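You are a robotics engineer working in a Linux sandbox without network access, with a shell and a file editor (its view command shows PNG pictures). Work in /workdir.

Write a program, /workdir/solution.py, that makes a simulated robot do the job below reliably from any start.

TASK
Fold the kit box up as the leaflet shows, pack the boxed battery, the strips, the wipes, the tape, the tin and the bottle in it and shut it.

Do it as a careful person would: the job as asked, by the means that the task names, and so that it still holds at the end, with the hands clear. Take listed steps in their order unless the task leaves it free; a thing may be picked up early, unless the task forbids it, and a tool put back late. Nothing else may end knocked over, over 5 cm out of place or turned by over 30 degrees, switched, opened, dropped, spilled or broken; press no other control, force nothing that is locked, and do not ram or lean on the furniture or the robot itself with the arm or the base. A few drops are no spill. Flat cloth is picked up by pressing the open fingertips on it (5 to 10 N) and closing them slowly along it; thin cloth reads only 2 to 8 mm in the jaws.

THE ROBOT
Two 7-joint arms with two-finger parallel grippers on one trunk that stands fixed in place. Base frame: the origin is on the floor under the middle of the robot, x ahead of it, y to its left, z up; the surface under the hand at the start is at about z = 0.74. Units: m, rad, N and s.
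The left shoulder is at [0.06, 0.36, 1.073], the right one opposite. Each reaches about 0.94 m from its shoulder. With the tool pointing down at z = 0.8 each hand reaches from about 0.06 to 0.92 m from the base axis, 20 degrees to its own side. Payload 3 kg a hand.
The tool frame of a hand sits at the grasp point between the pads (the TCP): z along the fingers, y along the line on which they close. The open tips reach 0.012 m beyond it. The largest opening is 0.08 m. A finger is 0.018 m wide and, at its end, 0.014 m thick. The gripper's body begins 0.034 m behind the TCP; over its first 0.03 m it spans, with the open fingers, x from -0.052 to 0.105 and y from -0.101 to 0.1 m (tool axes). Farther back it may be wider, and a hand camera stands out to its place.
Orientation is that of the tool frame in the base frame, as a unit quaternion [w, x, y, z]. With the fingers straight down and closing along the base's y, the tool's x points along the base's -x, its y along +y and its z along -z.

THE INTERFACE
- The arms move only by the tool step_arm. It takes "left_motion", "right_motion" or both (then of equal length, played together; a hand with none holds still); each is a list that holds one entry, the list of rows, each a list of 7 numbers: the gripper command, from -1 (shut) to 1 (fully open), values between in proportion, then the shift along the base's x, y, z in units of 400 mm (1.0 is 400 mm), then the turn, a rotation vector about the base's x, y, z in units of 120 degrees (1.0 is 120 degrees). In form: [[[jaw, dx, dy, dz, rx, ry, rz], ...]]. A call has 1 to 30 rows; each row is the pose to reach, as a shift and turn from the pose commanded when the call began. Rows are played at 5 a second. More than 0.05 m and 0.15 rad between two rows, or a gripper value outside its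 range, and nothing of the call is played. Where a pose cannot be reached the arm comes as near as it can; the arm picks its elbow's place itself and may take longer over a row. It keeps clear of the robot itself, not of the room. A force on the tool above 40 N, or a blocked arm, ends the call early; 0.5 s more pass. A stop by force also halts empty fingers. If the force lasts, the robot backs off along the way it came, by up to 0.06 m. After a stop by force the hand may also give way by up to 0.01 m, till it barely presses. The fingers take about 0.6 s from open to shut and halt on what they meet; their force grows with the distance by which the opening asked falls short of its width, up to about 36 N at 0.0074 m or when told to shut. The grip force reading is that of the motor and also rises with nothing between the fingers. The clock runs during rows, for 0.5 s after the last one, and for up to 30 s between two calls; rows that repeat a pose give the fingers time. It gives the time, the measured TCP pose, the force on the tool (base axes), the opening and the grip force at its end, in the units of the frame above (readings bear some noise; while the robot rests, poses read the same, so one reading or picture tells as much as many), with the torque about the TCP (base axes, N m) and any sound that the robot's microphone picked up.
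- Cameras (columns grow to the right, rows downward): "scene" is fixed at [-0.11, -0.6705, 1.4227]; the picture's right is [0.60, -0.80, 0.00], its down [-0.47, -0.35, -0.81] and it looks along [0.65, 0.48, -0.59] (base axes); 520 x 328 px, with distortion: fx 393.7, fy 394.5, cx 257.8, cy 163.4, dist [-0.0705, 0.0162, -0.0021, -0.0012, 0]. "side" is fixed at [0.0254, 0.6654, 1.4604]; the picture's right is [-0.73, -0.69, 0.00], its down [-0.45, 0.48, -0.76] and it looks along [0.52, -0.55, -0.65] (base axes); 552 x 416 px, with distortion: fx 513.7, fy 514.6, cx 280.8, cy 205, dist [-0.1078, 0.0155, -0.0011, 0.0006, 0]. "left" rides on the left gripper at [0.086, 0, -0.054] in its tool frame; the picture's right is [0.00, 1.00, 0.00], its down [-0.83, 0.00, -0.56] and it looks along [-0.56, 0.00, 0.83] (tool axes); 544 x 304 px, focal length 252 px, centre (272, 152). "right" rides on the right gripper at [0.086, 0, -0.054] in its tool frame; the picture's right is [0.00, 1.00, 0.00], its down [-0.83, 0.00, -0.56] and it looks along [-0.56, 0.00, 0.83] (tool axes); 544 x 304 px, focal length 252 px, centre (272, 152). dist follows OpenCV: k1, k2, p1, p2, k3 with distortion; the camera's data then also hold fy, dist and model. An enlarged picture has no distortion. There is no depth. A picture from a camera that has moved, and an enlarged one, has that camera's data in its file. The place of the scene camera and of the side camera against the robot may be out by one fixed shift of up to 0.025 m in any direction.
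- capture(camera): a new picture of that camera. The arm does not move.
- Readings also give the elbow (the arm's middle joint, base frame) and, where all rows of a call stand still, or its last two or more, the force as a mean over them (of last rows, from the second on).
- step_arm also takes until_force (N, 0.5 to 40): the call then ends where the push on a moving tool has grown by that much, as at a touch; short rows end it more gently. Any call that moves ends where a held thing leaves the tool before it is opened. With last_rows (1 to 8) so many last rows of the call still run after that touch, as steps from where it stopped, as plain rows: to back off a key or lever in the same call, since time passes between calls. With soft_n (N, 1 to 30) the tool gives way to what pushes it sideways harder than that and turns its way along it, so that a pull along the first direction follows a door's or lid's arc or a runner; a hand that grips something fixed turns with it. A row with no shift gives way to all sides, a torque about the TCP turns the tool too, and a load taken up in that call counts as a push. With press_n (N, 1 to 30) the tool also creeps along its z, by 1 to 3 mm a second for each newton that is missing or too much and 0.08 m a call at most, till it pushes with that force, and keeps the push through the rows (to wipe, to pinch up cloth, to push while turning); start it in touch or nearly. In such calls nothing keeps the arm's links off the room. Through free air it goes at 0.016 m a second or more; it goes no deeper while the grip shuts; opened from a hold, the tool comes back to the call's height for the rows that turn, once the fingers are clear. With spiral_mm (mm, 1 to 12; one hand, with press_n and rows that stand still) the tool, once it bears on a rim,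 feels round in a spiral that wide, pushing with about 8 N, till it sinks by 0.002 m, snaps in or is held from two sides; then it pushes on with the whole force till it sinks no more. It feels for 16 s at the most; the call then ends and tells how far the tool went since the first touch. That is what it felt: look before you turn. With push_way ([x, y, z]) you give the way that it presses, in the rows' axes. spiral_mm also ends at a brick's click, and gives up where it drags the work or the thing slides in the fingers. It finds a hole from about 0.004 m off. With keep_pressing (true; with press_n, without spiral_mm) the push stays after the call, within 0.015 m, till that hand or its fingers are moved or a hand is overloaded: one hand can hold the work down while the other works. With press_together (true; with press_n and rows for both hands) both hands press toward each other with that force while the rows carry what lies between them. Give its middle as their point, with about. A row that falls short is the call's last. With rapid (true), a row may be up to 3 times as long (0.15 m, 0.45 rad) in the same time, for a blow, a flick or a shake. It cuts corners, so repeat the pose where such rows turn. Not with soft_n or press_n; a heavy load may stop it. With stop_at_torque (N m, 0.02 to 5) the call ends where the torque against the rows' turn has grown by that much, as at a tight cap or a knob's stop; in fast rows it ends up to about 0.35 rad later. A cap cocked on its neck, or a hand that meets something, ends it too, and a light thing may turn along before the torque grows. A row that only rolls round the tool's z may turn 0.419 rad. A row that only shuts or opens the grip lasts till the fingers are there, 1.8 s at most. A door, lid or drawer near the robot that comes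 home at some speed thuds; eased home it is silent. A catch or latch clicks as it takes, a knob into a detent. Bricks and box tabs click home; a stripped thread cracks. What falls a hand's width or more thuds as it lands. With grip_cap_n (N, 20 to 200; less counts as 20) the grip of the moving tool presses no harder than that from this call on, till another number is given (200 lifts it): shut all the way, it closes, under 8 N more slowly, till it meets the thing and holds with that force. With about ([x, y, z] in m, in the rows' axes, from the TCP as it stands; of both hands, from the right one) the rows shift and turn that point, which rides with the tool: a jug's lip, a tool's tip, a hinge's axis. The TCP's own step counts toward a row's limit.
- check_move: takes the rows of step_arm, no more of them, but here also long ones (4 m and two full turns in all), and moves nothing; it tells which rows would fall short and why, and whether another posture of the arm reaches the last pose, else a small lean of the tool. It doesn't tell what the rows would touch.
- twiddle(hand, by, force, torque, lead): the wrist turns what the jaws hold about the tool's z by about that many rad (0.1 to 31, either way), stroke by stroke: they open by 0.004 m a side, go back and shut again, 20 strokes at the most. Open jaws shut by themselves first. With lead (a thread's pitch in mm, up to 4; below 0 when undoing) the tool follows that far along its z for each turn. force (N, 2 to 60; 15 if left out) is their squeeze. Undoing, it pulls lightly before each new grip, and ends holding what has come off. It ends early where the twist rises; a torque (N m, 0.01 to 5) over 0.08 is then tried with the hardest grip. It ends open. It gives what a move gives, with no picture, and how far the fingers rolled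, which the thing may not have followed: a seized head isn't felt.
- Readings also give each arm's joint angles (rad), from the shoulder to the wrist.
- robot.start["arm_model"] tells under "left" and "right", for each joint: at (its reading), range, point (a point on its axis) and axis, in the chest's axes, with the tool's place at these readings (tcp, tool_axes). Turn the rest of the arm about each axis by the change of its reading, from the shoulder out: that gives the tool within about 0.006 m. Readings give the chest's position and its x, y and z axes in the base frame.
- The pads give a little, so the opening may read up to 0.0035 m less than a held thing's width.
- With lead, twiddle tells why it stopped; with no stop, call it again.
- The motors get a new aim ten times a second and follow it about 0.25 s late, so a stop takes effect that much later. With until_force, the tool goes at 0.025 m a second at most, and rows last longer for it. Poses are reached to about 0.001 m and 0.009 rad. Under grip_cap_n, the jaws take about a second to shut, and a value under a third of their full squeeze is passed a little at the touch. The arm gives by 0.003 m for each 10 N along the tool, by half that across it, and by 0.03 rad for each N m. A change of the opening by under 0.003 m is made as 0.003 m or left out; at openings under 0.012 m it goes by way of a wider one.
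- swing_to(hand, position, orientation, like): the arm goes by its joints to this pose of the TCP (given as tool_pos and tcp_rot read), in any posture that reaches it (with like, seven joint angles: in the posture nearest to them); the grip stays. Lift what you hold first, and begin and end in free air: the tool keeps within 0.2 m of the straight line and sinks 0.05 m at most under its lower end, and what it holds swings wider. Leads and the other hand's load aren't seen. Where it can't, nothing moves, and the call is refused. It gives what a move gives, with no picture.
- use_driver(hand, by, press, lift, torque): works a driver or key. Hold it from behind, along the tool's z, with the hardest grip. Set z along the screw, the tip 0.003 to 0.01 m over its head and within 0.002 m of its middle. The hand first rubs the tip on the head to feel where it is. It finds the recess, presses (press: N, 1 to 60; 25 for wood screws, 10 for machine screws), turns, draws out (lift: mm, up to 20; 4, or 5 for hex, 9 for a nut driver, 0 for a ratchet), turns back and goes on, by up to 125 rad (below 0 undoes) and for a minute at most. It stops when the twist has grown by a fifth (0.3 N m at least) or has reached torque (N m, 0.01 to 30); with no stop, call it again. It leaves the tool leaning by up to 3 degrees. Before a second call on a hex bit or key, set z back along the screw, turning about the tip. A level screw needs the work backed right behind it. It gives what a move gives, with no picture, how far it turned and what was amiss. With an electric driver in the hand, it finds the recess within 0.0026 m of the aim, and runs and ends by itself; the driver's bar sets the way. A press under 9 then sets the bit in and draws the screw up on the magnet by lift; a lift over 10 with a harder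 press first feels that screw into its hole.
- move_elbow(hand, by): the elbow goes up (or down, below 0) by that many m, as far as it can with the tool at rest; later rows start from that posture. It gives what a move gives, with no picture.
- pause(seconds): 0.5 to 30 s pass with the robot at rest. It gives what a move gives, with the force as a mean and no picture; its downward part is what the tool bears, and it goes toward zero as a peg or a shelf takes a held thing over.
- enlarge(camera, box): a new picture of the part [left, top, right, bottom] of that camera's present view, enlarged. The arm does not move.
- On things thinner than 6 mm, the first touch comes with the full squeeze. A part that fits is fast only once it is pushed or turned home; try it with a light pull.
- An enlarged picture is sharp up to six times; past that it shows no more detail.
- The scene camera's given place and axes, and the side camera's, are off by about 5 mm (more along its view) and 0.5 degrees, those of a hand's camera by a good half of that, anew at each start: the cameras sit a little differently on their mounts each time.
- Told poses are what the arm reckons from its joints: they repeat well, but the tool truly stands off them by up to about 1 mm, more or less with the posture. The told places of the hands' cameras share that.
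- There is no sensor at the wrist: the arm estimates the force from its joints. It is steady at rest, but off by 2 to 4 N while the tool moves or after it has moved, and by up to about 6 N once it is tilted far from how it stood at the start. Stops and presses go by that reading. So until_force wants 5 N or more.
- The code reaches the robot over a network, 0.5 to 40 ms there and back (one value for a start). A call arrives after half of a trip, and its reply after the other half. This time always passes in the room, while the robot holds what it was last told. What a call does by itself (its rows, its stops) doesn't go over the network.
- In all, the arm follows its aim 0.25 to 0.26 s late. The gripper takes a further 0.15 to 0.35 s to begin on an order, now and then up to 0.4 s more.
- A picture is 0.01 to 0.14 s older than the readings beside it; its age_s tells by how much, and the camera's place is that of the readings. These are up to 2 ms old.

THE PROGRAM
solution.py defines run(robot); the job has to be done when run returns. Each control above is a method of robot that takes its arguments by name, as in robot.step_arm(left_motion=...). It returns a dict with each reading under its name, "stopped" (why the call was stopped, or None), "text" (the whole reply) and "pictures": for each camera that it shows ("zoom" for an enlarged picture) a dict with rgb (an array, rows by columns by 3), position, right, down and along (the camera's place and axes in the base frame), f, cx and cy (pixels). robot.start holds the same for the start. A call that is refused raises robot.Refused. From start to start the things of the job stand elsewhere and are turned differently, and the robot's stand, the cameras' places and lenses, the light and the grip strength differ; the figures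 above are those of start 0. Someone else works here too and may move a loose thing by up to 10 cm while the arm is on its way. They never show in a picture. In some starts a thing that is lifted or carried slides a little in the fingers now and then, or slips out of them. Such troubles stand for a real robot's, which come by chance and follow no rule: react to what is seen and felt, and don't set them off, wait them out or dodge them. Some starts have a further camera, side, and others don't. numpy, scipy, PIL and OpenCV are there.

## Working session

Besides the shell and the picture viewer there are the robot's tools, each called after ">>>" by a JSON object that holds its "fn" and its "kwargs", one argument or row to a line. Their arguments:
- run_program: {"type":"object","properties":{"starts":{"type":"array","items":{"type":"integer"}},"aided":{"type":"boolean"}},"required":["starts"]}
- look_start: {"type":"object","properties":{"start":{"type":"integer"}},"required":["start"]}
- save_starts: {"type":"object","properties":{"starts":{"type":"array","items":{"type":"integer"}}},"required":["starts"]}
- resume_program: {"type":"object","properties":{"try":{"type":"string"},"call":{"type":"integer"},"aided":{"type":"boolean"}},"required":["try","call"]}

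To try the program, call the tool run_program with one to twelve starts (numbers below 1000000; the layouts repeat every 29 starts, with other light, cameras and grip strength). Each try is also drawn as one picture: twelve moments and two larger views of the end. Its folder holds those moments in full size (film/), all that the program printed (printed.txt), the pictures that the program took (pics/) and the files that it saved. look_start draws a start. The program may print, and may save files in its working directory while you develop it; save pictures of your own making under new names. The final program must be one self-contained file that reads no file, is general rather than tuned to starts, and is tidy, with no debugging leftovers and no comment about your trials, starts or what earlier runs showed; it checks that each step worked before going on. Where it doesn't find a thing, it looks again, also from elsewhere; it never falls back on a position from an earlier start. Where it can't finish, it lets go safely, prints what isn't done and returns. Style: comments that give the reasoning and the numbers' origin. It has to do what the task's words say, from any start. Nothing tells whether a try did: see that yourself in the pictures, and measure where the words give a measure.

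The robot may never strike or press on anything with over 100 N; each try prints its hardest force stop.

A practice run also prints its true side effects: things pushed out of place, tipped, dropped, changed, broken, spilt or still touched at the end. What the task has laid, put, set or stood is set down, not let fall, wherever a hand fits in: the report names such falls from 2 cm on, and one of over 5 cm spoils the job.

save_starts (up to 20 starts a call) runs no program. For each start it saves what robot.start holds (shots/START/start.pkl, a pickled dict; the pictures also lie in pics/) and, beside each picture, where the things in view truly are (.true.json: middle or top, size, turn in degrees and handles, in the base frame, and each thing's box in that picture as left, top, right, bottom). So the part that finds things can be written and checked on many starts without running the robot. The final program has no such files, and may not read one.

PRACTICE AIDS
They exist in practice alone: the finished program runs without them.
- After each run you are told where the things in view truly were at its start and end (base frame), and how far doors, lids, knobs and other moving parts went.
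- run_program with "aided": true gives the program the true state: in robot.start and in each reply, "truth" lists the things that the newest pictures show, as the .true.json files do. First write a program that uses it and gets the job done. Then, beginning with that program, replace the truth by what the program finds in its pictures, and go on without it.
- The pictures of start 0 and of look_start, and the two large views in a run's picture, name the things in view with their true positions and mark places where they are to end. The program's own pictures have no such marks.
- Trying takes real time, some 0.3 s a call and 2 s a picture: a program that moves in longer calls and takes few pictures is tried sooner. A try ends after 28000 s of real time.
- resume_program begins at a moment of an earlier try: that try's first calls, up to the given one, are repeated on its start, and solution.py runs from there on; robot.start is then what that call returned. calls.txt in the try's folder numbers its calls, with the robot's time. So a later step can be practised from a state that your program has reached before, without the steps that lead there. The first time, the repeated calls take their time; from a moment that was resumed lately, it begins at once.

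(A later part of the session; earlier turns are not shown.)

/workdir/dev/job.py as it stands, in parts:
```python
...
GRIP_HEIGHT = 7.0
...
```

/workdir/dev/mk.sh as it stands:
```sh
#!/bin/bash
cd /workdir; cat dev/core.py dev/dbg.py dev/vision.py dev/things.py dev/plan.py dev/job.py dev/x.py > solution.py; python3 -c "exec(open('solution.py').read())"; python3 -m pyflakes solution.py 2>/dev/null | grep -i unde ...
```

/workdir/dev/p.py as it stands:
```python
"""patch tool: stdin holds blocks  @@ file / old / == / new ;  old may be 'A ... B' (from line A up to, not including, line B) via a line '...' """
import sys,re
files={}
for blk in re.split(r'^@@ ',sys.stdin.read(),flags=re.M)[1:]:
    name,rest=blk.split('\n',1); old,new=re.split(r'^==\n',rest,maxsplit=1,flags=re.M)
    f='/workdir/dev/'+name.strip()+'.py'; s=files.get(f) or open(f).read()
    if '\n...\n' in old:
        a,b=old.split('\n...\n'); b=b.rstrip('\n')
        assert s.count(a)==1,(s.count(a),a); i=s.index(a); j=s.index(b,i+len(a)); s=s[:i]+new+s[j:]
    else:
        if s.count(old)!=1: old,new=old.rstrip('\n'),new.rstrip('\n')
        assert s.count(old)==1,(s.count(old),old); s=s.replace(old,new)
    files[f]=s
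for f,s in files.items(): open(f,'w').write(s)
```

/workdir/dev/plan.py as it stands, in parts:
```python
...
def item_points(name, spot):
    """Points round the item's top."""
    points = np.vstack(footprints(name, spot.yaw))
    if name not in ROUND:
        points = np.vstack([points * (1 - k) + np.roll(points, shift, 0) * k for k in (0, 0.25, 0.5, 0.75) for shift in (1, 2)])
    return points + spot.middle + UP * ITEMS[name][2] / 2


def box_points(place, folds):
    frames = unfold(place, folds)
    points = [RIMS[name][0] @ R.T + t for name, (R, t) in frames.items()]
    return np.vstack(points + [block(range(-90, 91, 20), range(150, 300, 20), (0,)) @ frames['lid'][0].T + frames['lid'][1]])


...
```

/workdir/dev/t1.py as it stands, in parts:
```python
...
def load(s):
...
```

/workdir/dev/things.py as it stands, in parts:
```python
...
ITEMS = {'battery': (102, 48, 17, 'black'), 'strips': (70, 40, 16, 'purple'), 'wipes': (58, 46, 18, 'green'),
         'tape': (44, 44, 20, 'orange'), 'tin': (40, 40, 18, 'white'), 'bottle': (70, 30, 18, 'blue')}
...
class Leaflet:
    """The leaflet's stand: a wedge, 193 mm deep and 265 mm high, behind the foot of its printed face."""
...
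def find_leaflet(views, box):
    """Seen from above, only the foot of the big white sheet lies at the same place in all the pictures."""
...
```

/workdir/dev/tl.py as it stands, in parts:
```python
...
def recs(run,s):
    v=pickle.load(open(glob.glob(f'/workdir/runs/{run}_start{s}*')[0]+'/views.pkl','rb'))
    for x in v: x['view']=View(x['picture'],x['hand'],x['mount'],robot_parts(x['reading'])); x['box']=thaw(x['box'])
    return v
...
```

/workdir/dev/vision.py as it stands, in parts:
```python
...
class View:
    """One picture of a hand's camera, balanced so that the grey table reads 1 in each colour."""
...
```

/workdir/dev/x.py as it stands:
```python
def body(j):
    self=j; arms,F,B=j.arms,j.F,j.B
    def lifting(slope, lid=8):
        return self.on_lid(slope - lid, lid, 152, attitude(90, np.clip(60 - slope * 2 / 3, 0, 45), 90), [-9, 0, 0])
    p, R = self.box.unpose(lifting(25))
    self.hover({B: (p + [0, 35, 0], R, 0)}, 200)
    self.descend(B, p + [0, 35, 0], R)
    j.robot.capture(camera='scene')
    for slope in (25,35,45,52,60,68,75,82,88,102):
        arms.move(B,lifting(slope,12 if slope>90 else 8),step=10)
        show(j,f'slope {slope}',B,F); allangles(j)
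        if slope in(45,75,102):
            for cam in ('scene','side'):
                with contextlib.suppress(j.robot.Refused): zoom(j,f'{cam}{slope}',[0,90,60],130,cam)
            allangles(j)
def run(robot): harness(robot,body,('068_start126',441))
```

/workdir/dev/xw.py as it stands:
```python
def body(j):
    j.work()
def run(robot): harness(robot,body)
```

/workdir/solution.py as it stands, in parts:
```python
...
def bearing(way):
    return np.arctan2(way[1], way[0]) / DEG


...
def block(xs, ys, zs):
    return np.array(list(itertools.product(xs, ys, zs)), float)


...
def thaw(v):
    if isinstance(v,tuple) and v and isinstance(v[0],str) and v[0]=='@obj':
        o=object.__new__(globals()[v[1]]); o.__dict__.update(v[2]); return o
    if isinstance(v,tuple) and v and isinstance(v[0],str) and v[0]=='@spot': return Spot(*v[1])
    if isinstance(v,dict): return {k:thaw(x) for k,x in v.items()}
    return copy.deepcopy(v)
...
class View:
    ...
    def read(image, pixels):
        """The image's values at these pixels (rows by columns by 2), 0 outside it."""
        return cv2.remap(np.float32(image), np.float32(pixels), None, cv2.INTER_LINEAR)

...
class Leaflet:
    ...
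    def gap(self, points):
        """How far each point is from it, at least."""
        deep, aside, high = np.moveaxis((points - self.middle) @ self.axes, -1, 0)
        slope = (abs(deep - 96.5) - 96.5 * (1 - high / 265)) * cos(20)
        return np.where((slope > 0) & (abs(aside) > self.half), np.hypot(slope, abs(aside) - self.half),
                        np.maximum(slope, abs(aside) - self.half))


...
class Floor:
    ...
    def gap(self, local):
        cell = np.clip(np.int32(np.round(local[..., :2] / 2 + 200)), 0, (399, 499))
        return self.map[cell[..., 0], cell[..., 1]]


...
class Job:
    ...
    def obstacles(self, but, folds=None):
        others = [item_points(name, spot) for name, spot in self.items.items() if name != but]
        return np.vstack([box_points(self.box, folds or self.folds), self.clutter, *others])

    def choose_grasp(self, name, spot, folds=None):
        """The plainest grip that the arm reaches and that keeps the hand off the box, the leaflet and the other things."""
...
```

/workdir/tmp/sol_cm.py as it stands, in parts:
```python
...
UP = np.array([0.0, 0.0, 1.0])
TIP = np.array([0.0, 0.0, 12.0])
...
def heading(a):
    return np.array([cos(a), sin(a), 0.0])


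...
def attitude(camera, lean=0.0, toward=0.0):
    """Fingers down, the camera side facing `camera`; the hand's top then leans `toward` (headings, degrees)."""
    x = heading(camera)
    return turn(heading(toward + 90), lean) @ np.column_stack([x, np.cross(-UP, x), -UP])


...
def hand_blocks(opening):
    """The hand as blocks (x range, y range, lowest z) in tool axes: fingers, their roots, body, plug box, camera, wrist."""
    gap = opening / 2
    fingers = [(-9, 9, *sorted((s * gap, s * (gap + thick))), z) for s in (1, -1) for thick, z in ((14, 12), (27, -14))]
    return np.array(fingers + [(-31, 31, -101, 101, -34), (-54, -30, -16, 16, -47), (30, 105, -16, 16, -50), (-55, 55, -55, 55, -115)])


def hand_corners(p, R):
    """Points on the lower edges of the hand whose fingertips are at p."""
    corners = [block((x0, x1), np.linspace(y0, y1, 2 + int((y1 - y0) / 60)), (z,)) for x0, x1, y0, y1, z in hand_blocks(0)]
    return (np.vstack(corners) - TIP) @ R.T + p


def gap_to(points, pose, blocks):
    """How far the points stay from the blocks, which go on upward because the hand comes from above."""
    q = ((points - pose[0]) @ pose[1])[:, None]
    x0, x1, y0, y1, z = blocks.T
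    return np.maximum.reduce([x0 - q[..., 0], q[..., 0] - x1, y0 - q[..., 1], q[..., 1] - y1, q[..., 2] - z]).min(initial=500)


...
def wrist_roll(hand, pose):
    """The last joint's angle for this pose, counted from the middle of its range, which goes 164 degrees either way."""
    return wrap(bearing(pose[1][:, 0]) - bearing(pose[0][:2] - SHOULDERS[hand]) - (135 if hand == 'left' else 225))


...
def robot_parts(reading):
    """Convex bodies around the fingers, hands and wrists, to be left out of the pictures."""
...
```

```bash
cd /workdir && cat dev/lg.sh dev/f1.py dev/mock.py; ls runs | tail -12; bash dev/lg.sh 068 116 | head -60
```

```text
#!/bin/bash
# lg.sh RUN START [from-pattern]
f=$(ls -d /workdir/runs/$1_start$2*|head -1)/log.txt
grep -v '^ *[~^]*$' $f | grep -v '^  File\|^    \|^Traceback' | { if [ -n "$3" ]; then sed -n "/$3/,\$p"; else cat; fi; } | grep -v '^survey\|^ *[0-9-].*])' | cut -c1-190
grep -A1 '^  File' $f | tail -5 | grep '^  File' | sed 's/.*line //' | tr '\n' ' '; echo
import sys,pickle,glob,numpy as np
sys.path.insert(0,'/workdir/dev')
exec(open('/workdir/solution.py').read())
np.set_printoptions(precision=1,suppress=True,linewidth=200)
S=pickle.load(open(glob.glob(f'/workdir/runs/{sys.argv[1]}_start{sys.argv[2]}*')[0]+'/states.pkl','rb'))
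ns=range(int(sys.argv[3]),int(sys.argv[4])+1)
box=thaw(S[ns[0]]['job']['box']); prev=None
for n in ns:
    l=S[n]['arms']['last']
    if l['clock']==prev: continue
    prev=l['clock']; s=f"{n} t={l['clock']:.0f} "
    for h in HANDS:
        p,R=box.unpose(tool_pose(l,h)); a=box.unpose(S[n]['arms']['aim'][h])[0]
        s+=f"{h[0]} {p} aim-p{a-p} F{box.axes.T@l[h+'_wrist_force']} | "
    print(s)
"""offline smoke test: kinematic robot, faked vision"""
import sys,os
os.chdir('/workdir/tmp')
src=open('/workdir/solution.py').read(); exec(compile(src,'solution.py','exec'))
LAY=pickle.load(open('/workdir/tmp/lay.pkl','rb'))
class Mock:
    class Refused(Exception): pass
    def __init__(s):
        s.P={'left':[np.array([651.,215,1034]),attitude(180),80.],'right':[np.array([489.,-343,1034]),attitude(180),80.]}; s.t=0; s.start=s.r(); s.worst=0
    def r(s,text=''):
        o=dict(clock=s.t,stopped=None,text=text,pictures={'left':0,'right':0})
        for h,(p,R,g) in s.P.items():
            q=Rotation.from_matrix(R).as_quat(); o.update({h+'_tool_pos':list(p/1000),h+'_tcp_rot':[q[3],*q[:3]],h+'_opening':g/1000,h+'_wrist_force':[0,0,25*(p[2]<762)],h+'_ft_torque':[0,0,0],h+'_joint angles':[0]*7})
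        return o
    def step_arm(s,**k):
        rec={}
        for h in HANDS:
            if h+'_motion' not in k: continue
            rec[h]=[]
            rows=np.array(k[h+'_motion'][0]); assert 1<=len(rows)<=30 and abs(rows).max()<=1,rows
            p0,R0,_=s.P[h]; pp,RR=p0,R0
            for row in rows:
                p,R=p0+row[1:4]*400,Rotation.from_rotvec(row[4:]*120*DEG).as_matrix()@R0
                if np.linalg.norm(p-pp)>50 or Rotation.from_matrix(R@RR.T).magnitude()>0.15+0.269*(abs(R[:,2]@RR[:,2])>0.99999): raise AssertionError(('row too long',np.linalg.norm(p-pp),Rotation.from_matrix(R@RR.T).magnitude()))
                pp,RR=p,R; rec[h].append((p,R))
                if 'until_force' in k and k['until_force']==7 and False: break
            g=(row[0]+1)*40
            if g<1 and 'grip_cap_n' in k:
                near=[n for n,sp in J.items.items() if np.linalg.norm(sp.middle-p)<25]
                g=ITEMS[near[0]][int(abs(wrap(bearing(R[:,0])-J.items[near[0]].yaw,180))<45)] if near else 2.6
            elif g<1 and s.P[h][2]>1 and J.held.get(h) or g<1 and 2<s.P[h][2]<3: g=s.P[h][2]
            s.P[h]=[p+UP*(2.9 if k.get('until_force')==7 else 0),R,g]; n=len(rows)
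        s.t+=0.5+0.2*n
        for i in range(n): TRACK.append((J.done[-1] if J.done else '',{h:rec[h][i] if h in rec else (s.P[h][0],s.P[h][1]) for h in HANDS}))
        return s.r('heard: click, click')
    def pause(s,seconds): s.t+=seconds; return s.r()
    def capture(s,camera): return s.r()
Job.view=lambda s,h:None
def fit_box(views,place,folds,slack,*a,**k): return Fit(place,dict(folds),1,0.3,0 if 0 not in [folds.get(n,1) for n in slack if slack[n]>5] else 9)
def seen(*a): pass
def lid_slope(*a): return 180,1
def item_seen(*a): pass
def find_clutter(*a): return np.empty((0,3))
def find_item(view,name,level,near=None,*a,**k): return [Spot(np.array(near),J.items[name].yaw,0.9)]
def log(*a):
    t=' '.join(map(str,a))
    if '!!!!' in t or 'Traceback' in t or '-v' in sys.argv and t[0]!='#': print(t)
for s in [int(a) for a in sys.argv[1:] if a[0]!='-']:
    o,yaw,c,a,edge,items=LAY[s]; f=c-heading(a)[:2]*96.5
    search_box=lambda *a:Frame(*o[:2],yaw)
    find_table_edge=lambda *_:edge
    find_leaflet=lambda *_:Leaflet(f-heading(a+90)[:2]*224,f+heading(a+90)[:2]*224,740)
    agree=lambda views,name,*_:J.items.get(name) or Spot(*items.get(name,(np.array([600.,450,749]),0,1)))
    TRACK=[]; R=Mock(); spy=Spy(R); J=Job(spy); t0=time.time()
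    J.work(); print(s,'done',len(J.done),'of',len(STEPS),'t=%.0f'%R.t,'calls',spy.n,'cpu %.0f'%(time.time()-t0))
    pickle.dump(TRACK,open(f'/workdir/tmp/track{s}.pkl','wb'))
066_start91
066_start97
067_start29
068_start100
068_start105
068_start109
068_start116
068_start120
068_start126
068_start93
068_start94
069_start126
==== survey #0 t=0
edge [280.  -0.] leaflet [684. -98. 740.] clutter 208 {'battery': [569.0, 375.0], 'strips': [536.0, -456.0], 'wipes': [530.0, 229.0], 'tape': [356.0, -428.0], 'tin': [646.0, 206.0], 'bottle'
==== near side #17 t=22
plan [446. -33.] 202 [] 270.3
#20 check share 0.84 +-0.4 moved [0.3, -0.6],0.0 err [0.4, 0.1],-0.1
#25 check share 0.99 +-0.5 moved [0.0, 0.5],-0.1 err [0.5, 0.6],-0.1
#30 down 3.4: t=38 r(171.3,-34.2,1.2) F(-0,-2,2) op0.0 
#34 preload: t=43 r(162.8,-33.6,1.2) F(19,-0,6) op0.0 l(-42.1,-46.7,6.7) F(4,-8,28) op0.0 off(-2,0,0d,tilt0) 
   #35 STOP stopped in row 3 (left hand): the force on the tool passed its limit at 40 N (the readings are from after the stop); the commanded pose is now the measured one
!!!! UPSET Upset('stopped in row 3 (left hand): the force on the tool passed its limit at 40 N (the readings are from aft ['fold_side', 'fold_panel', 'press', 'move', 'play']
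==== near side #35 t=44
#40 inspect share 1.00 +-0.4 moved [-5.5, 1.1],-0.3 err [-1.0, 1.1],-0.1 near front ear=3/0
plan [451. -32.] 202 [] 240.4
#43 check share 0.77 +-0.5 moved [0.5, -1.0],0.0 err [-0.5, 0.1],-0.1
#48 check share 0.98 +-0.6 moved [0.1, 0.6],-0.1 err [-0.4, 0.7],-0.3
#53 down 3.4: t=66 r(169.8,-34.3,1.1) F(-0,-0,0) op0.0 
#57 preload: t=71 r(163.5,-33.1,0.7) F(19,-3,6) op0.0 l(-41.4,-46.9,7.0) F(3,-5,26) op0.0 
   #58 STOP stopped in row 4 (left hand): the force on the tool passed its limit at 40 N (the readings are from after the stop); the commanded pose is now the measured one
!!!! UPSET Upset('stopped in row 4 (left hand): the force on the tool passed its limit at 40 N (the readings are from aft ['fold_side', 'fold_panel', 'press', 'move', 'play']
==== near side #58 t=72
#63 inspect share 1.00 +-0.4 moved [-4.4, 1.0],-0.1 err [-0.6, 1.2],-0.4 
plan [455. -31.] 202 [] 240.6
#66 check share 0.91 +-0.5 moved [0.0, -0.9],-0.1 err [-0.6, 0.3],-0.3
#71 check share 1.00 +-0.6 moved [0.3, 0.6],-0.1 err [-0.3, 0.9],-0.4
#76 down 3.3: t=95 r(171.1,-34.2,1.6) F(-0,-1,2) op0.0 
   #80 STOP stopped in row 4 (left hand): the force on the tool passed its limit at 40 N (the readings are from after the stop); the commanded pose is now the measured one
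!!!! UPSET Upset('stopped in row 4 (left hand): the force on the tool passed its limit at 40 N (the readings are from aft ['fold_side', 'fold_panel', 'meet_edge', 'press', 'move', 'play']
==== near side #80 t=100
#85 inspect share 1.00 +-0.4 moved [-3.5, 0.9],-0.1 err [-1.0, 0.7],0.2 near front ear=3/0
plan [458. -30.] 201 [] 240.5
#88 check share 0.92 +-0.5 moved [0.4, -1.2],-0.1 err [-0.7, -0.4],0.0
#93 check share 0.99 +-0.6 moved [0.2, 0.4],-0.1 err [-0.4, 0.0],-0.1
#98 down 3.4: t=122 r(170.8,-35.1,1.2) F(2,-2,2) op0.0 
#102 preload: t=127 r(163.7,-34.4,1.1) F(18,-3,6) op0.0 l(-41.9,-47.3,6.9) F(3,-7,25) op0.0 off(-1,1,-0d,tilt0) 
   #103 STOP stopped in row 3 (left hand): the force on the tool passed its limit at 40 N (the readings are from after the stop); the commanded pose is now the measured one
!!!! UPSET Upset('stopped in row 3 (left hand): the force on the tool passed its limit at 40 N (the readings are from aft ['fold_side', 'fold_panel', 'press', 'move', 'play']
==== near side #103 t=128
#108 inspect share 1.00 +-0.4 moved [-4.1, 1.7],-0.0 err [-0.5, 1.2],-0.2 near side=1/0
plan [462. -30.] 201 [] 240.6
#111 check share 0.80 +-0.5 moved [1.0, -0.8],0.1 err [0.5, 0.4],-0.0
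#116 check share 0.99 +-0.6 moved [0.1, 0.4],0.0 err [0.7, 0.8],0.0
#121 down 3.4: t=150 r(171.4,-34.5,0.7) F(1,-2,-0) op0.0 
#125 preload: t=155 r(163.7,-34.4,0.8) F(19,-2,5) op0.0 l(-40.9,-46.2,7.0) F(3,-6,26) op0.0 off(-2,-0,-0d,tilt0) 
#126 lifted: t=161 r(154.0,-33.7,27.1) F(20,1,7) op0.0 off(-4,1,-0d,tilt0) Rs=32
#129 58: t=169 r(141.4,69.9,33.7) F(6,1,0) op0.0 off(-4,1,-0d,tilt0) Rs=54
#130 folded: t=172 r(80.8,69.2,22.1) F(15,-1,18) op0.0 off(-4,1,-0d,tilt0) RBe=-20 Rs=145
#135 inspect share 0.98 +-0.4 moved [-4.4, 1.0],-0.0 err [-1.0, 0.7],0.1 near side=87/88 near back ear=-21/-22 near front ear=-21/-22
==== far side #135 t=182
plan [452. 108.] 177 ['wipes'] 7.8
aside wipes [610.         294.85485914 749.        ] 0 1.0664382394389882
grasp wipes [530. 225. 749.] 124 cost 1.5 left 124 56.0 True
  seen wipes [(0.96, [-0.2, -0.3, 0.0], 0)] ([-151.0, -214.0, 9.0], 0)
#141 gripped: t=193 l(-151.2,-213.9,6.6) F(-0,0,1) op45.0 RFe=-22
in hand wipes [(0.71, [-1.5, 2.0, 0.0], -2)]
#147 set: t=201 l(-250.8,-250.2,7.1) F(-0,-0,0) op45.0 RBe=-22
#153 inspect share 0.98 +-0.4 moved [0.0, 0.2],-0.0 err [-1.0, 1.0],0.1 
plan [452. 108.] 177 [] 2.8
#157 check share 0.89 +-0.7 moved [1.2, -1.1],0.2 err [0.3, -0.1],0.1
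#159 pinched: t=219 r(109.2,49.8,21.5) F(0,1,-0) op2.5 Rs=84
#161 slid: t=228 r(109.6,49.6,22.3) F(2,-1,1) op2.5 
```

```bash
cd /workdir && bash dev/lg.sh 068 93 | tail -75 | cut -c1-230
```

```text
#223 roll 204: t=380 l(-0.6,-80.7,67.9) F(1,0,7) op49.0 off(-1,2,0d,tilt0) top=93 inner=17 RFe=90 LFe=90 Rs=90 Ls=90
#224 roll 222: t=382 l(-0.2,-83.2,60.3) F(-1,4,5) op49.7 top=89 inner=40
#225 rolled: t=388 l(-0.4,-77.5,14.1) F(0,-2,6) op26.6 inner=57 front=90 top=98
#226 squeezing: t=392 l(0.1,-85.0,13.7) F(1,-2,4) op11.2 inner=107 top=69 Ls=88 Rs=88
   #227 heard: click, click
#227 down: t=394 l(-0.1,-85.3,7.2) F(4,-2,25) op9.4 inner=96 top=85
#228 rocked: t=397 l(-0.2,-85.0,6.4) F(5,-4,31) op9.7 off(1,2,0d,tilt0) inner=88 top=92
#229 eased: t=400 l(-0.5,-84.0,6.5) F(2,-2,29) op11.5 off(1,2,0d,tilt0) 
#235 inspect share 0.99 +-0.4 moved [1.2, 2.3],0.0 err [0.2, 0.4],0.0 front=89/89 top=48/93 inner=42/87
==== flap #235 t=405
plan [425. 107.] 175 [] -4.2
#238 check share 0.96 +-1.0 moved [-0.1, 0.8],-0.2 err [0.2, 1.2],0.1
#243 check share 0.99 +-1.0 moved [0.0, 0.1],0.1 err [0.2, 1.3],0.0
#248 down 3.3: t=423 r(-0.7,362.1,0.6) F(1,-2,2) op0.0 
#252 preload: t=428 r(-0.1,355.2,0.9) F(-1,20,2) op0.0 l(0.3,193.5,6.7) F(7,-5,26) op0.0 off(-1,-2,-1d,tilt0) 
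#253 lifted: t=434 r(-0.3,347.0,24.8) F(1,22,9) op0.0 off(-1,-3,-1d,tilt0) flap=35
#256 58: t=441 r(0.1,337.1,28.8) F(0,5,-2) op0.0 off(-1,-3,-1d,tilt0) flap=56
#257 folded: t=444 r(-0.3,296.5,25.0) F(0,3,4) op0.0 off(-1,-3,-1d,tilt0) flap=128
#262 inspect share 0.99 +-0.4 moved [-1.0, -2.7],-0.1 err [-0.0, 0.7],0.3 top=88/93 inner=92/87
==== near wing #262 t=456
plan [426. 108.] 175 [] -4.4
#265 check share 0.92 +-0.9 moved [0.1, 0.5],-0.4 err [0.0, 1.2],0.1
#270 check share 0.86 +-1.5 moved [0.2, -0.3],0.4 err [0.2, 0.8],0.3
#275 down 3.1: t=474 r(161.7,248.9,1.0) F(0,1,0) op0.0 flap=75
#279 preload: t=478 r(156.2,249.2,0.9) F(15,1,1) op0.0 l(-82.2,224.6,6.0) F(5,-4,25) op0.0 
#280 lifted: t=484 r(148.0,250.6,22.6) F(15,3,2) op0.0 Rwing=32
#283 58: t=491 r(137.7,274.7,28.6) F(7,0,-3) op0.0 Rwing=54
#284 folded: t=494 r(85.4,274.2,12.0) F(0,3,5) op0.0 Rwing=161
#289 inspect share 0.99 +-0.4 moved [-0.6, 1.2],0.5 err [-0.2, 1.1],0.1 top=88/92 inner=92/87 near wing=116/95
==== far wing #289 t=508
plan [426. 107.] 175 [] -8.7
#292 check share 0.88 +-1.4 moved [0.1, 0.9],-0.1 err [-0.1, 2.0],0.2
#297 check share 0.97 +-1.3 moved [-0.6, -0.1],-0.1 err [-0.7, 1.9],0.1
#302 down 3.1: t=525 r(-156.4,248.5,0.9) F(2,-0,1) op0.0 off(1,-2,-0d,tilt0) Rwing=88
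#306 preload: t=530 r(-151.1,248.9,3.6) F(-20,0,1) op0.0 l(78.3,225.1,5.9) F(7,-5,29) op0.0 Lwing=3
#307 lifted: t=536 r(-140.9,249.3,28.1) F(-17,3,8) op0.0 off(-0,-1,-1d,tilt0) Lwing=39
#310 58: t=543 r(-128.1,274.7,29.8) F(-4,1,0) op0.0 off(-0,-1,-1d,tilt0) Lwing=64
#311 folded: t=546 r(-81.5,273.8,9.9) F(-0,-3,8) op0.0 off(-0,-1,-1d,tilt0) Lwing=160
#316 inspect share 0.99 +-0.4 moved [-0.5, 0.2],-0.3 err [-0.1, 1.2],0.2 top=88/92 inner=92/87 near wing=96/88
==== back #316 t=559
plan [427. 106.] 175 ['bottle'] -9.1
aside bottle [ 570.       -410.859284  749.      ] 0 0.22913458749906787
grasp bottle [ 576. -403.  749.] 315 cost 106.2 right 135 52.0 True
!!!! UPSET Upset('there is no room to take the bottle') ['make_room', 'put_aside', 'pick']
==== back #316 t=559
#321 inspect share 0.99 +-0.4 moved [0.0, -0.2],-0.1 err [-0.1, 0.9],0.1 top=88/92 inner=92/87 near wing=96/88
plan [427. 106.] 175 ['bottle'] -9.1
aside bottle [ 570.       -410.859284  749.      ] 0 0.2247444939117768
grasp bottle [ 576. -404.  749.] 315 cost 106.1 right 135 52.0 True
!!!! UPSET Upset('there is no room to take the bottle') ['make_room', 'put_aside', 'pick']
==== back #321 t=564
#326 inspect share 0.99 +-0.4 moved [0.3, 0.2],0.1 err [0.2, 1.1],0.2 top=88/92 inner=92/87 near wing=96/88
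plan [427. 106.] 175 ['bottle'] -9.1
aside bottle [ 570.       -410.859284  749.      ] 0 0.22530982868865634
grasp bottle [ 576. -403.  749.] 315 cost 106.0 right 135 52.0 True
!!!! UPSET Upset('there is no room to take the bottle') ['make_room', 'put_aside', 'pick']
==== back #326 t=570
#331 inspect share 0.99 +-0.4 moved [-0.3, -0.1],-0.0 err [-0.1, 1.1],0.2 top=88/92 inner=92/87 near wing=96/88
plan [427. 106.] 175 ['bottle'] -9.1
aside bottle [ 570.       -410.859284  749.      ] 0 0.22567554073823193
grasp bottle [ 576. -404.  749.] 315 cost 106.1 right 135 52.0 True
!!!! UPSET Upset('there is no room to take the bottle') ['make_room', 'put_aside', 'pick']
==== back #331 t=575
#336 inspect share 0.99 +-0.4 moved [-0.1, -0.1],0.0 err [-0.2, 0.9],0.2 top=88/92 inner=92/87 near wing=96/88
plan [427. 106.] 175 ['bottle'] -9.1
aside bottle [ 570.       -410.859284  749.      ] 0 0.22836033776569362
grasp bottle [ 576. -403.  749.] 315 cost 106.1 right 135 52.0 True
!!!! UPSET Upset('there is no room to take the bottle') ['make_room', 'put_aside', 'pick']
==== back #336 t=581
#341 inspect share 1.00 +-0.4 moved [0.2, 0.0],0.0 err [0.0, 0.9],0.2 top=88/92 inner=92/87 near wing=96/88
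plan [427. 106.] 175 ['bottle'] -9.1
aside bottle [ 570.       -410.859284  749.      ] 0 0.2252716258219824
grasp bottle [ 577. -404.  749.] 315 cost 106.3 right 135 52.0 True
!!!! UPSET Upset('there is no room to take the bottle') ['make_room', 'put_aside', 'pick']
```

```bash
cd /workdir && cp dev/xw.py dev/x.py && bash dev/mk.sh && cat > dev/t18.py <<'E'
import sys,pickle,glob,numpy as np
exec(open('/workdir/solution.py').read())
np.set_printoptions(precision=1,suppress=True,linewidth=200)
S=pickle.load(open(glob.glob(f'/workdir/runs/{sys.argv[1]}_start{sys.argv[2]}*')[0]+'/states.pkl','rb'))
st=S[int(sys.argv[3])]; j=object.__new__(Job); j.__dict__.update(thaw(st['job']))
name=sys.argv[4]; spot=j.items[name]
print({n:(s.middle.round().tolist(),round(s.yaw)) for n,s in j.items.items()})
print('leaflet',j.leaflet.middle,j.leaflet.half,bearing(j.leaflet.axes[:,0]),'gap',j.leaflet.gap(spot.middle))
c=j.clutter[:len(j.clutter)//3]; d=np.linalg.norm((c-spot.middle)[:,:2],axis=1); print('clutter',c[d<200][:,:2])
g=j.choose_grasp(name,spot); print(g)
import matplotlib; matplotlib.use('Agg'); import matplotlib.pyplot as plt
o=j.obstacles(None); plt.figure(figsize=(10,7)); plt.scatter(-o[:,1],o[:,0],s=3); 
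L=block((0,193),(-j.leaflet.half,j.leaflet.half),(0,))@j.leaflet.axes.T+j.leaflet.middle; plt.plot(-L[[0,1,3,2,0],1],L[[0,1,3,2,0],0],'r'); plt.axis('equal'); plt.savefig('/tmp/a.png')
E
python3 dev/t18.py 068 93 316 bottle; ls runs/068_start93 runs/068_start93/film
```

```text
03:36:26
{'battery': ([394.0, 378.0, 748.0], 59), 'strips': ([534.0, -321.0, 748.0], 5), 'wipes': ([555.0, 391.0, 749.0], 36), 'tape': ([287.0, -387.0, 750.0], 0), 'tin': ([615.0, 297.0, 749.0], 0), 'bottle': ([576.0, -403.0, 749.0], 315)}
leaflet [631.3 -65.  740. ] 284.02511326717666 -6.846085235564969 gap 60.79260512440589
clutter []
Grasp(cost=np.float64(106.17919439823675), hand='right', R=array([[-0.7,  0.7,  0. ],
       [ 0.7,  0.7,  0. ],
       [ 0. ,  0. , -1. ]]), width=30, opening=52.0, plain=True)
runs/068_start93:
calls.txt
film
film.png
log.txt
pics
printed.txt
solution.py
states.pkl
views.pkl

runs/068_start93/film:
00_0s.png
01_25s.png
02_47s.png
03_82s.png
04_109s.png
05_143s.png
06_179s.png
07_229s.png
08_288s.png
09_402s.png
10_501s.png
11_592s.pngTraceback (most recent call last):
  File "/workdir/dev/t18.py", line 11, in <module>
    import matplotlib; matplotlib.use('Agg'); import matplotlib.pyplot as plt
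    ^^^^^^^^^^^^^^^^^
ModuleNotFoundError: No module named 'matplotlib'
```

View /workdir/runs/068_start93/film.png

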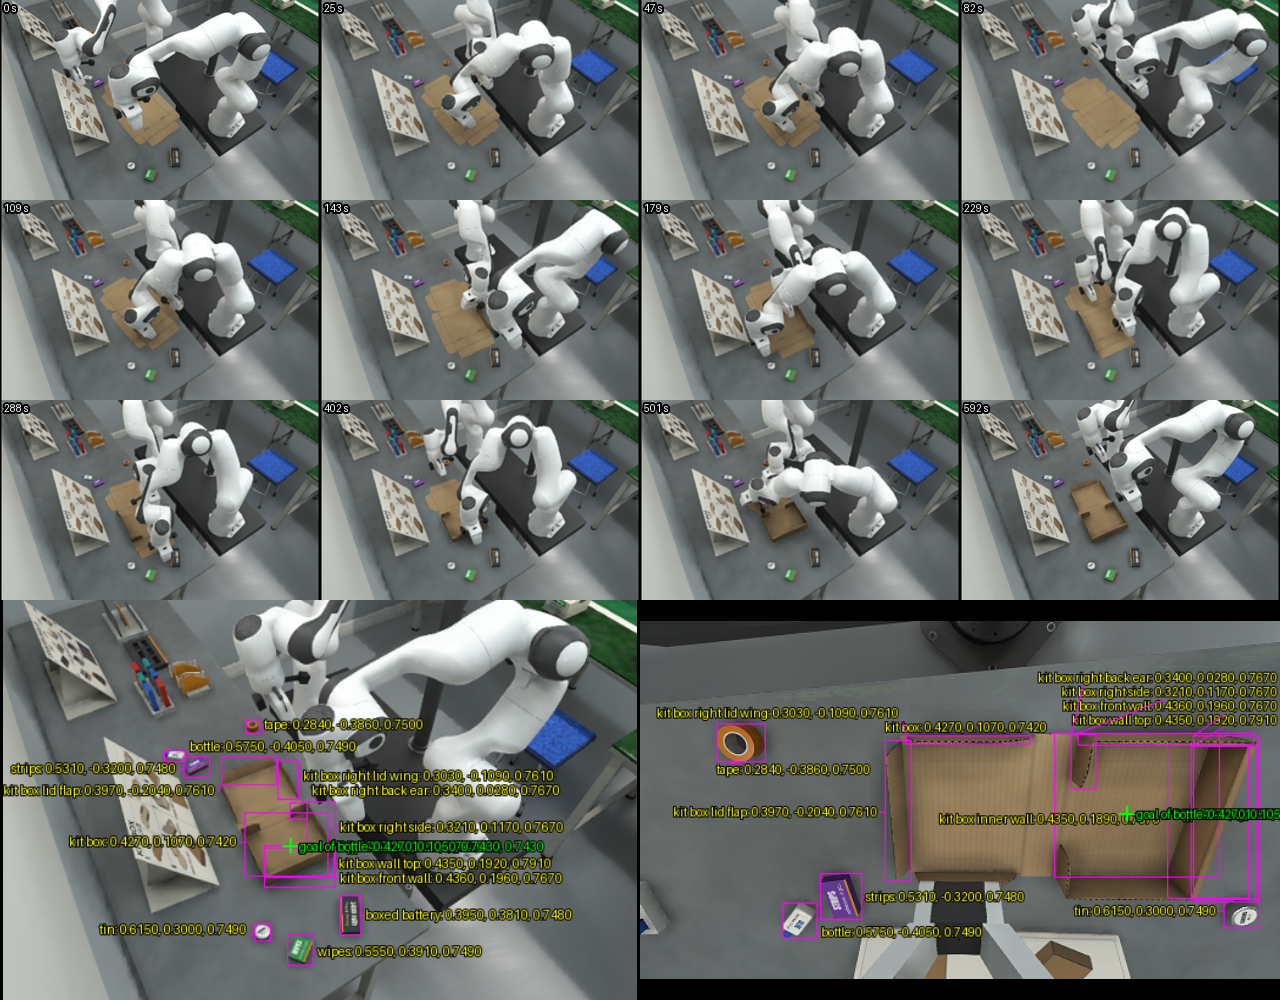

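```bash
cd /workdir && python3 - <<'E'
import pickle,numpy as np
L=pickle.load(open('tmp/lay.pkl','rb'))
for s in range(29):
    o,yaw,c,a,edge,items=L[s]; print(s,np.round(o[:2]),round(yaw),np.round(c),round(a),np.round(edge,2),{k:np.round(v[0][:2]).tolist() for k,v in items.items() if k in('bottle','strips')})
E
bash dev/lg.sh 068 93 | grep -n 'edge\|aside\|plan' | head
```

```text
0 [446. -32.] -158 [ 780. -101.] 2 [280.   0.] {'strips': [537.0, -457.0], 'bottle': [628.0, -455.0]}
1 [546.  26.] 169 [899.  -1.] -10 [380.   0.] {'strips': [540.0, -396.0], 'bottle': [672.0, -427.0]}
2 [479. -77.] 162 [813.  30.] -3 [280.   0.] {'strips': [676.0, -276.0], 'bottle': [476.0, -521.0]}
3 [602. 130.] 147 [965.  40.] 12 [430.   0.] {'strips': [735.0, -381.0], 'bottle': [787.0, -267.0]}
4 [655.  51.] 32 [1012.  223.] -5 [480.   0.] {'strips': [799.0, -278.0], 'bottle': [569.0, -400.0]}
5 [491. -49.] 163 [800. -90.] 2 [280.   0.] {'strips': [409.0, -486.0], 'bottle': [598.0, -411.0]}
6 [384.  58.] -173 [ 721. -103.] -7 [230.   0.] {'strips': [531.0, -320.0], 'bottle': [575.0, -405.0]}
7 [634. -64.] 12 [932. -26.] 4 [430.   0.] {'strips': [649.0, -420.0], 'bottle': [508.0, -310.0]}
8 [549.  63.] 160 [863.   4.] 7 [330.   0.] {'strips': [693.0, -464.0], 'bottle': [757.0, -341.0]}
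9 [557. -45.] 175 [861. -45.] 6 [330.   0.] {'strips': [580.0, -508.0], 'bottle': [500.0, -552.0]}
10 [471. -76.] -174 [ 788. -127.] 13 [280.   0.] {'strips': [426.0, -597.0], 'bottle': [571.0, -525.0]}
11 [483. 124.] 178 [820.  72.] -8 [330.   0.] {'strips': [671.0, -378.0], 'bottle': [393.0, -352.0]}
12 [507.  83.] 155 [785.  35.] -6 [280.   0.] {'strips': [450.0, -421.0], 'bottle': [583.0, -419.0]}
13 [539.  25.] -157 [905.  73.] 15 [380.   0.] {'strips': [840.0, -238.0], 'bottle': [608.0, -380.0]}
14 [490. -39.] -156 [885.  -0.] -3 [380.   0.] {'strips': [757.0, -367.0], 'bottle': [470.0, -441.0]}
15 [500. -26.] 166 [788.   8.] -1 [280.   0.] {'strips': [614.0, -402.0], 'bottle': [450.0, -582.0]}
16 [593.  12.] 180 [929. -84.] -5 [430.   0.] {'strips': [586.0, -398.0], 'bottle': [746.0, -332.0]}
17 [572. -21.] -154 [893. 135.] 8 [380.   0.] {'strips': [617.0, -448.0], 'bottle': [862.0, -393.0]}
18 [449.  16.] 174 [790. -75.] -1 [280.   0.] {'strips': [695.0, -348.0], 'bottle': [310.0, -384.0]}
19 [551.  86.] -167 [861. -69.] 4 [330.   0.] {'strips': [524.0, -382.0], 'bottle': [709.0, -324.0]}
20 [523.  17.] -171 [876. -46.] 4 [380.   0.] {'strips': [534.0, -420.0], 'bottle': [439.0, -364.0]}
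21 [620.  -5.] -161 [922.  58.] 2 [430.   0.] {'strips': [451.0, -364.0], 'bottle': [481.0, -251.0]}
22 [550. 130.] 142 [880. -90.] -12 [380.   0.] {'strips': [551.0, -255.0], 'bottle': [473.0, -239.0]}
23 [485.  23.] 159 [817.  35.] -11 [280.   0.] {'strips': [489.0, -477.0], 'bottle': [615.0, -427.0]}
24 [540. -55.] 178 [ 870. -224.] -15 [380.   0.] {'strips': [638.0, -566.0], 'bottle': [418.0, -393.0]}
25 [512.   6.] -175 [823.  10.] -4 [330.   0.] {'strips': [551.0, -423.0], 'bottle': [361.0, -372.0]}
26 [502. -76.] -176 [865. -46.] -5 [330.   0.] {'strips': [830.0, -331.0], 'bottle': [502.0, -599.0]}
27 [453.  14.] -156 [782. 140.] 1 [280.   0.] {'strips': [430.0, -436.0], 'bottle': [653.0, -380.0]}
28 [551. -63.] 169 [952.  52.] -10 [430.   0.] {'strips': [613.0, -581.0], 'bottle': [491.0, -485.0]}
2:edge [ 2.4e+02 -2.0e-02] leaflet [631. -65. 740.] clutter 305 {'battery': [395.0, 379.0], 'strips': [530.0, -323.0], 'wipes': [554.0, 389.0], 'tape': [287.0, -387.0], 'tin': [614.0, 300.0], 
4:plan [385.  57.] 187 [] 292.5
9:!!!! UPSET Upset('stopped in row 3 (left hand): the force on the tool passed its limit at 40 N (the readings are from aft ['fold_side', 'fold_panel', 'meet_edge', 'press', 'move', 'play']
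12:plan [387.  65.] 187 [] 292.5
21:plan [393.  72.] 188 [] 292.0
31:plan [428. 108.] 174 [] 7.8
36:plan [427. 108.] 174 [] 3.9
46:plan [426. 108.] 175 [] -2.4
52:plan [425. 110.] 175 [] -4.5
57:plan [425. 109.] 175 [] -4.4
```

```bash
cd /workdir && sed -i '/^import matplotlib/,$d' dev/t18.py && cat >> dev/t18.py <<'E'
p = spot.middle + UP * (GRIP_HEIGHT - ITEMS[name][2] / 2)
for cam in (spot.yaw,spot.yaw+180,spot.yaw+16,spot.yaw-16,spot.yaw+196,spot.yaw+164):
  for lean in (0,15,-15):
    R=attitude(cam,lean,cam); tcp=p-R@TIP; b=hand_blocks(52)
    print(round(cam),lean,'roll',round(wrist_roll('right',(tcp,R))),'leaf',round(j.leaflet.gap(hand_corners(p,R)).min()),{n:round(gap_to(item_points(n,s),(tcp,R),b[:4])) for n,s in j.items.items() if n!=name and np.linalg.norm(s.middle-p)<200},'box',round(gap_to(box_points(j.box,j.folds),(tcp,R),b)),'cl',round(gap_to(j.clutter,(tcp,R),b)))
E
python3 dev/t18.py 068 93 316 bottle; cat dev/tl.py | head -50; ls dev/t1*.py; head -30 dev/t12.py
```

```text
{'battery': ([394.0, 378.0, 748.0], 59), 'strips': ([534.0, -321.0, 748.0], 5), 'wipes': ([555.0, 391.0, 749.0], 36), 'tape': ([287.0, -387.0, 750.0], 0), 'tin': ([615.0, 297.0, 749.0], 0), 'bottle': ([576.0, -403.0, 749.0], 315)}
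leaflet [631.3 -65.  740. ] 284.02511326717666 -6.846085235564969 gap 60.79260512440589
clutter []
Grasp(cost=np.float64(106.17919439823675), hand='right', R=array([[-0.7,  0.7,  0. ],
       [ 0.7,  0.7,  0. ],
       [ 0. ,  0. , -1. ]]), width=30, opening=52.0, plain=True)
315 0 roll 95 leaf -4 {'strips': 41} box 138 cl 117
315 15 roll 95 leaf -12 {'strips': 42} box 131 cl 92
315 -15 roll 95 leaf -10 {'strips': 37} box 127 cl 117
495 0 roll -85 leaf -4 {'strips': 41} box 88 cl 117
495 15 roll -85 leaf -10 {'strips': 37} box 77 cl 117
495 -15 roll -85 leaf -12 {'strips': 42} box 91 cl 92
331 0 roll 111 leaf -23 {'strips': 28} box 112 cl 126
331 15 roll 111 leaf -19 {'strips': 29} box 111 cl 126
331 -15 roll 111 leaf -18 {'strips': 24} box 102 cl 126
299 0 roll 79 leaf -26 {'strips': 51} box 153 cl 123
299 15 roll 79 leaf -15 {'strips': 51} box 146 cl 104
299 -15 roll 79 leaf -26 {'strips': 47} box 138 cl 123
511 0 roll -69 leaf -23 {'strips': 28} box 91 cl 126
511 15 roll -69 leaf -18 {'strips': 24} box 86 cl 126
511 -15 roll -69 leaf -19 {'strips': 29} box 92 cl 126
479 0 roll -101 leaf -26 {'strips': 51} box 103 cl 125
479 15 roll -101 leaf -26 {'strips': 47} box 88 cl 131
479 -15 roll -101 leaf -15 {'strips': 51} box 101 cl 104
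import sys,time,glob,re
for f in ('core','dbg','vision','things','plan','job'): exec(open(f'/workdir/dev/{f}.py').read())
def draw(view,place,folds,k=2):
    im=cv2.resize(np.uint8(np.clip(view.rgb*110,0,255)),None,fx=k,fy=k,interpolation=cv2.INTER_CUBIC)
    fr=cv2.resize(view.free.astype('u1'),None,fx=k,fy=k)==0; im[fr]=im[fr]*[.7,.7,1]
    m=outline_matches(view,place,folds,4); r=misses(view,m,unfold(place,folds))
    for e,n,d in zip(m['edge'],m['normal'],r):
        p=(e+n*d+.5)*k-.5; cv2.circle(im,tuple(np.int32(p*8)),10,(0,255,0) if abs(d)<1 else (255,0,0),-1,cv2.LINE_AA,3)
    return im
def recs(run,s):
    v=pickle.load(open(glob.glob(f'/workdir/runs/{run}_start{s}*')[0]+'/views.pkl','rb'))
    for x in v: x['view']=View(x['picture'],x['hand'],x['mount'],robot_parts(x['reading'])); x['box']=thaw(x['box'])
    return v
def cases(run,s):
    """inspect calls: (n, step, views, box, folds before, truth)"""
    v={x['n']:x for x in recs(run,s)}; step=None; out=[]
    for l in open(glob.glob(f'/workdir/runs/{run}_start{s}*')[0]+'/log.txt'):
        m=re.match(r'==== (.*) #',l)
        if m: step=m.group(1)
        m=re.match(r'#(\d+) inspect',l)
        if m and int(m.group(1))-1 in v and (not out or out[-1][0]!=int(m.group(1))):
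            n=int(m.group(1)); a,b=v[n-1],v[n]
            out.append((n,step,[a['view'],b['view']],a['box'],a['folds'],true_folds(a['truth']+b['truth'],a['box'].mirror)))
    return out
dev/t1.py
dev/t10.py
dev/t11.py
dev/t12.py
dev/t13.py
dev/t14.py
dev/t15.py
dev/t16.py
dev/t17.py
dev/t18.py
exec(open('/workdir/dev/tl.py').read())
ims=[]
for run,s in (('066',87),('066',89),('066',91),('066',97),('062',58),('062',61),('062',62),('062',80)):
    v=recs(run,s)[:8]; xs,ys=np.arange(1150,150,-4.),np.arange(1100,-1200,-4.)
    acc=[np.where(x['view'].plan(x['view'].free,xs,ys,740)[...,None]>.99,x['view'].plan(x['view'].rgb,xs,ys,740),np.nan) for x in v]
    im=np.uint8(np.clip(np.nan_to_num(np.nanmedian(acc,0))*110,0,255))
    for y in range(-1000,1001,200): cv2.putText(im,str(y),(int((1100-y)/4)-12,245),0,0.35,(255,255,0))
    ims.append(im)
Image.fromarray(np.vstack([np.hstack(ims[i:i+2]) for i in range(0,8,2)])).save('/tmp/a.png')
```

```bash
cd /workdir && python3 dev/p.py <<'E'
@@ things
    best = best[np.argsort(best[:, 1])]
...
def find_table_edge
==
    # Seen edge-on, the sheet seems to go on beyond its foot. The foot is the 420 mm where the most pictures show it.
    ends = np.arange(-700, 300, 3.0)
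    counts = ((best[:, 1] > ends[:, None]) & (best[:, 1] < ends[:, None] + 420)).sum(1)
    likely = ends[counts > 0.985 * counts.max()]
    ends = likely[0], likely[-1] + 420
    line = np.polyfit(*best[(best[:, 1] > ends[0]) & (best[:, 1] < ends[1])].T[::-1], 1)
    return Leaflet(*[np.array([np.polyval(line, y), y]) for y in ends], level)


E
cat > dev/t19.py <<'E'
exec(open('/workdir/dev/tl.py').read())
LAY=pickle.load(open('/workdir/tmp/lay.pkl','rb'))
for d in sorted(glob.glob('/workdir/runs/06[268]_start*')):
    run,s=re.search(r'(\d+)_start(\d+)',d).groups(); s=int(s)
    try: v=recs(run,s)
    except Exception as e: continue
    box=next(x['box'] for x in v if x['box'] is not None)
    views=[View(x['picture'],x['hand'],next(y['mount'] for y in v[::-1] if y['hand']==x['hand']),robot_parts(x['reading'])) for x in v[:8]]
    L=find_leaflet(views,box); o,yaw,c,a,edge,items=LAY[s%29]; f=c-heading(a)[:2]*96.5
    T=Leaflet(f-heading(a+90)[:2]*210,f+heading(a+90)[:2]*210,740)
    e=[(L.middle+k*L.half*L.axes[:,1]-T.middle)@T.axes for k in(-1,1)]
    print(run,s,'half',round(L.half),np.round(e[0][:2]),np.round(e[1][:2]))
E
python3 dev/t19.py; grep -h leaflet -A8 shots/6/pics/*scene.true.json | head -30
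```

```text
062 58 half 224 [   1. -230.] [  1. 217.]
062 61 half 228 [   3. -228.] [ -5. 227.]
062 62 half 224 [   1. -268.] [ -3. 180.]
062 80 half 227 [   5. -226.] [  3. 228.]
066 87 half 227 [   2. -233.] [ -0. 220.]
066 89 half 221 [   2. -221.] [  2. 220.]
066 91 half 224 [  -0. -271.] [ -5. 177.]
066 97 half 229 [   5. -228.] [ -3. 230.]
068 100 half 231 [   2. -223.] [  4. 239.]
{"time_s": 0.0, "things": [{"name": "kit box", "centre": [0.384, 0.058, 0.741], "size": [0.213, 0.178, 0.003], "yaw": -173.0, "tilt": 0, "foot_top_z": [0.74, 0.743], "box": [153, 122, 241, 184]}, {"name": "boxed battery", "centre": [0.395, 0.381, 0.748], "size": [0.102, 0.048, 0.017], "yaw": 59.0, "tilt": 0, "foot_top_z": [0.74, 0.757], "box": [151, 87, 169, 108]}, {"name": "kit box inside", "top": [0.385, 0.056, 0.743], "size": [0.186, 0.141], "yaw": -173.0}, {"name": "strips", "centre": [0.531, -0.32, 0.748], "size": [0.07, 0.04, 0.016], "yaw": -177.0, "tilt": 0, "foot_top_z": [0.74, 0.756], "box": [296, 198, 326, 224]}, {"name": "wipes", "centre": [0.555, 0.391, 0.749], "size": [0.058, 0.046, 0.018], "yaw": -144.0, "tilt": 0, "foot_top_z": [0.74, 0.758], "box": [189, 76, 207, 89]}, {"name": "tape", "centre": [0.284, -0.386, 0.75], "size": [0.044, 0.044, 0.02], "yaw": -44.0, "tilt": 0, "foot_top_z": [0.74, 0.76], "box": [236, 266, 255, 288]}, {"name": "tin", "centre": [0.615, 0.3, 0.749], "size": [0.04, 0.04, 0.018], "yaw": -176.0, "tilt": 0, "foot_top_z": [0.74, 0.758], "box": [217, 83, 229, 94]}, {"name": "bottle", "centre": [0.575, -0.405, 0.749], "size": [0.07, 0.03, 0.018], "yaw": -44.0, "tilt": 0, "foot_top_z": [0.74, 0.758], "box": [331, 216, 360, 232]}, {"name": "box leaflet", "centre": [0.721, -0.103, 0.873], "size": [0.42, 0.193, 0.265], "yaw": -97.0, "tilt": 0, "foot_top_z":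 [0.74, 1.005], "box": [259, 64, 394, 195]}, {"name": "kit box left front ear", "centre": [0.502, 0.187, 0.741], "handles": [[0.489, 0.209, 0.741]], "moves": "turns", "axis": [0.99, 0.12, 0.0], "pivot": [0.506, 0.158, 0.741], "now": -0.0, "shut_open": [90.0, 0.0], "box": [201, 110, 221, 123]}, {"name": "kit box left lid wing", "centre": [0.531, -0.153, 0.741], "handles": [[0.547, -0.163, 0.741]], "moves": "turns", "axis": [0.12, -0.99, 0.0], "pivot": [0.512, -0.152, 0.741], "now": 0.0, "shut_open": [90.0, 0.0], "box": [253, 159, 294, 191]}, {"name": "kit box lid", "centre": [0.41, -0.164, 0.741], "moves": "turns", "axis": [-0.99, -0.12, 0.0], "pivot": [0.401, -0.08, 0.741], "now": 0.0, "shut_open": [90.0, 0.0], "box": [194, 160, 290, 233]}, {"name": "kit box lid flap", "centre": [0.422, -0.268, 0.741], "handles": [[0.424, -0.281, 0.741]], "moves": "turns", "axis": [-0.99, -0.12, 0.0], "pivot": [0.42, -0.247, 0.741], "now": 0.0, "shut_open": [90.0, 0.0], "box": [232, 194, 296, 240]}, {"name": "kit box left back ear", "centre": [0.528, -0.04, 0.741], "handles": [[0.521, -0.062, 0.741]], "moves": "turns", "axis": [-0.99, -0.12, 0.0], "pivot": [0.526, -0.012, 0.741], "now": 0.0, "shut_open": [90.0, 0.0], "box": [242, 143, 262, 160]}, {"name": "kit box inner wall", "centre": [0.365, 0.227, 0.741], "handles": [[0.363, 0.244, 0.741]], "moves": "turns", "axis": [0.99, 0.12, 0.0], "pivot": [0.368, 0.203, 0.741], "now": -0.0, "shut_open": [90.0, 0.0], "box": [139, 108, 199, 141]}, {"name": "kit box wall top", "centre": [0.368, 0.2, 0.741], "moves": "turns", "axis": [0.99, 0.12, 0.0], "pivot": [0.368, 0.196, 0.741], "now": -0.0, "shut_open": [90.0, 0.0], "box": [146, 115, 200, 142]}]}Traceback (most recent call last):
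  File "/workdir/dev/t19.py", line 7, in <module>
    box=next(x['box'] for x in v if x['box'] is not None)
StopIteration
```

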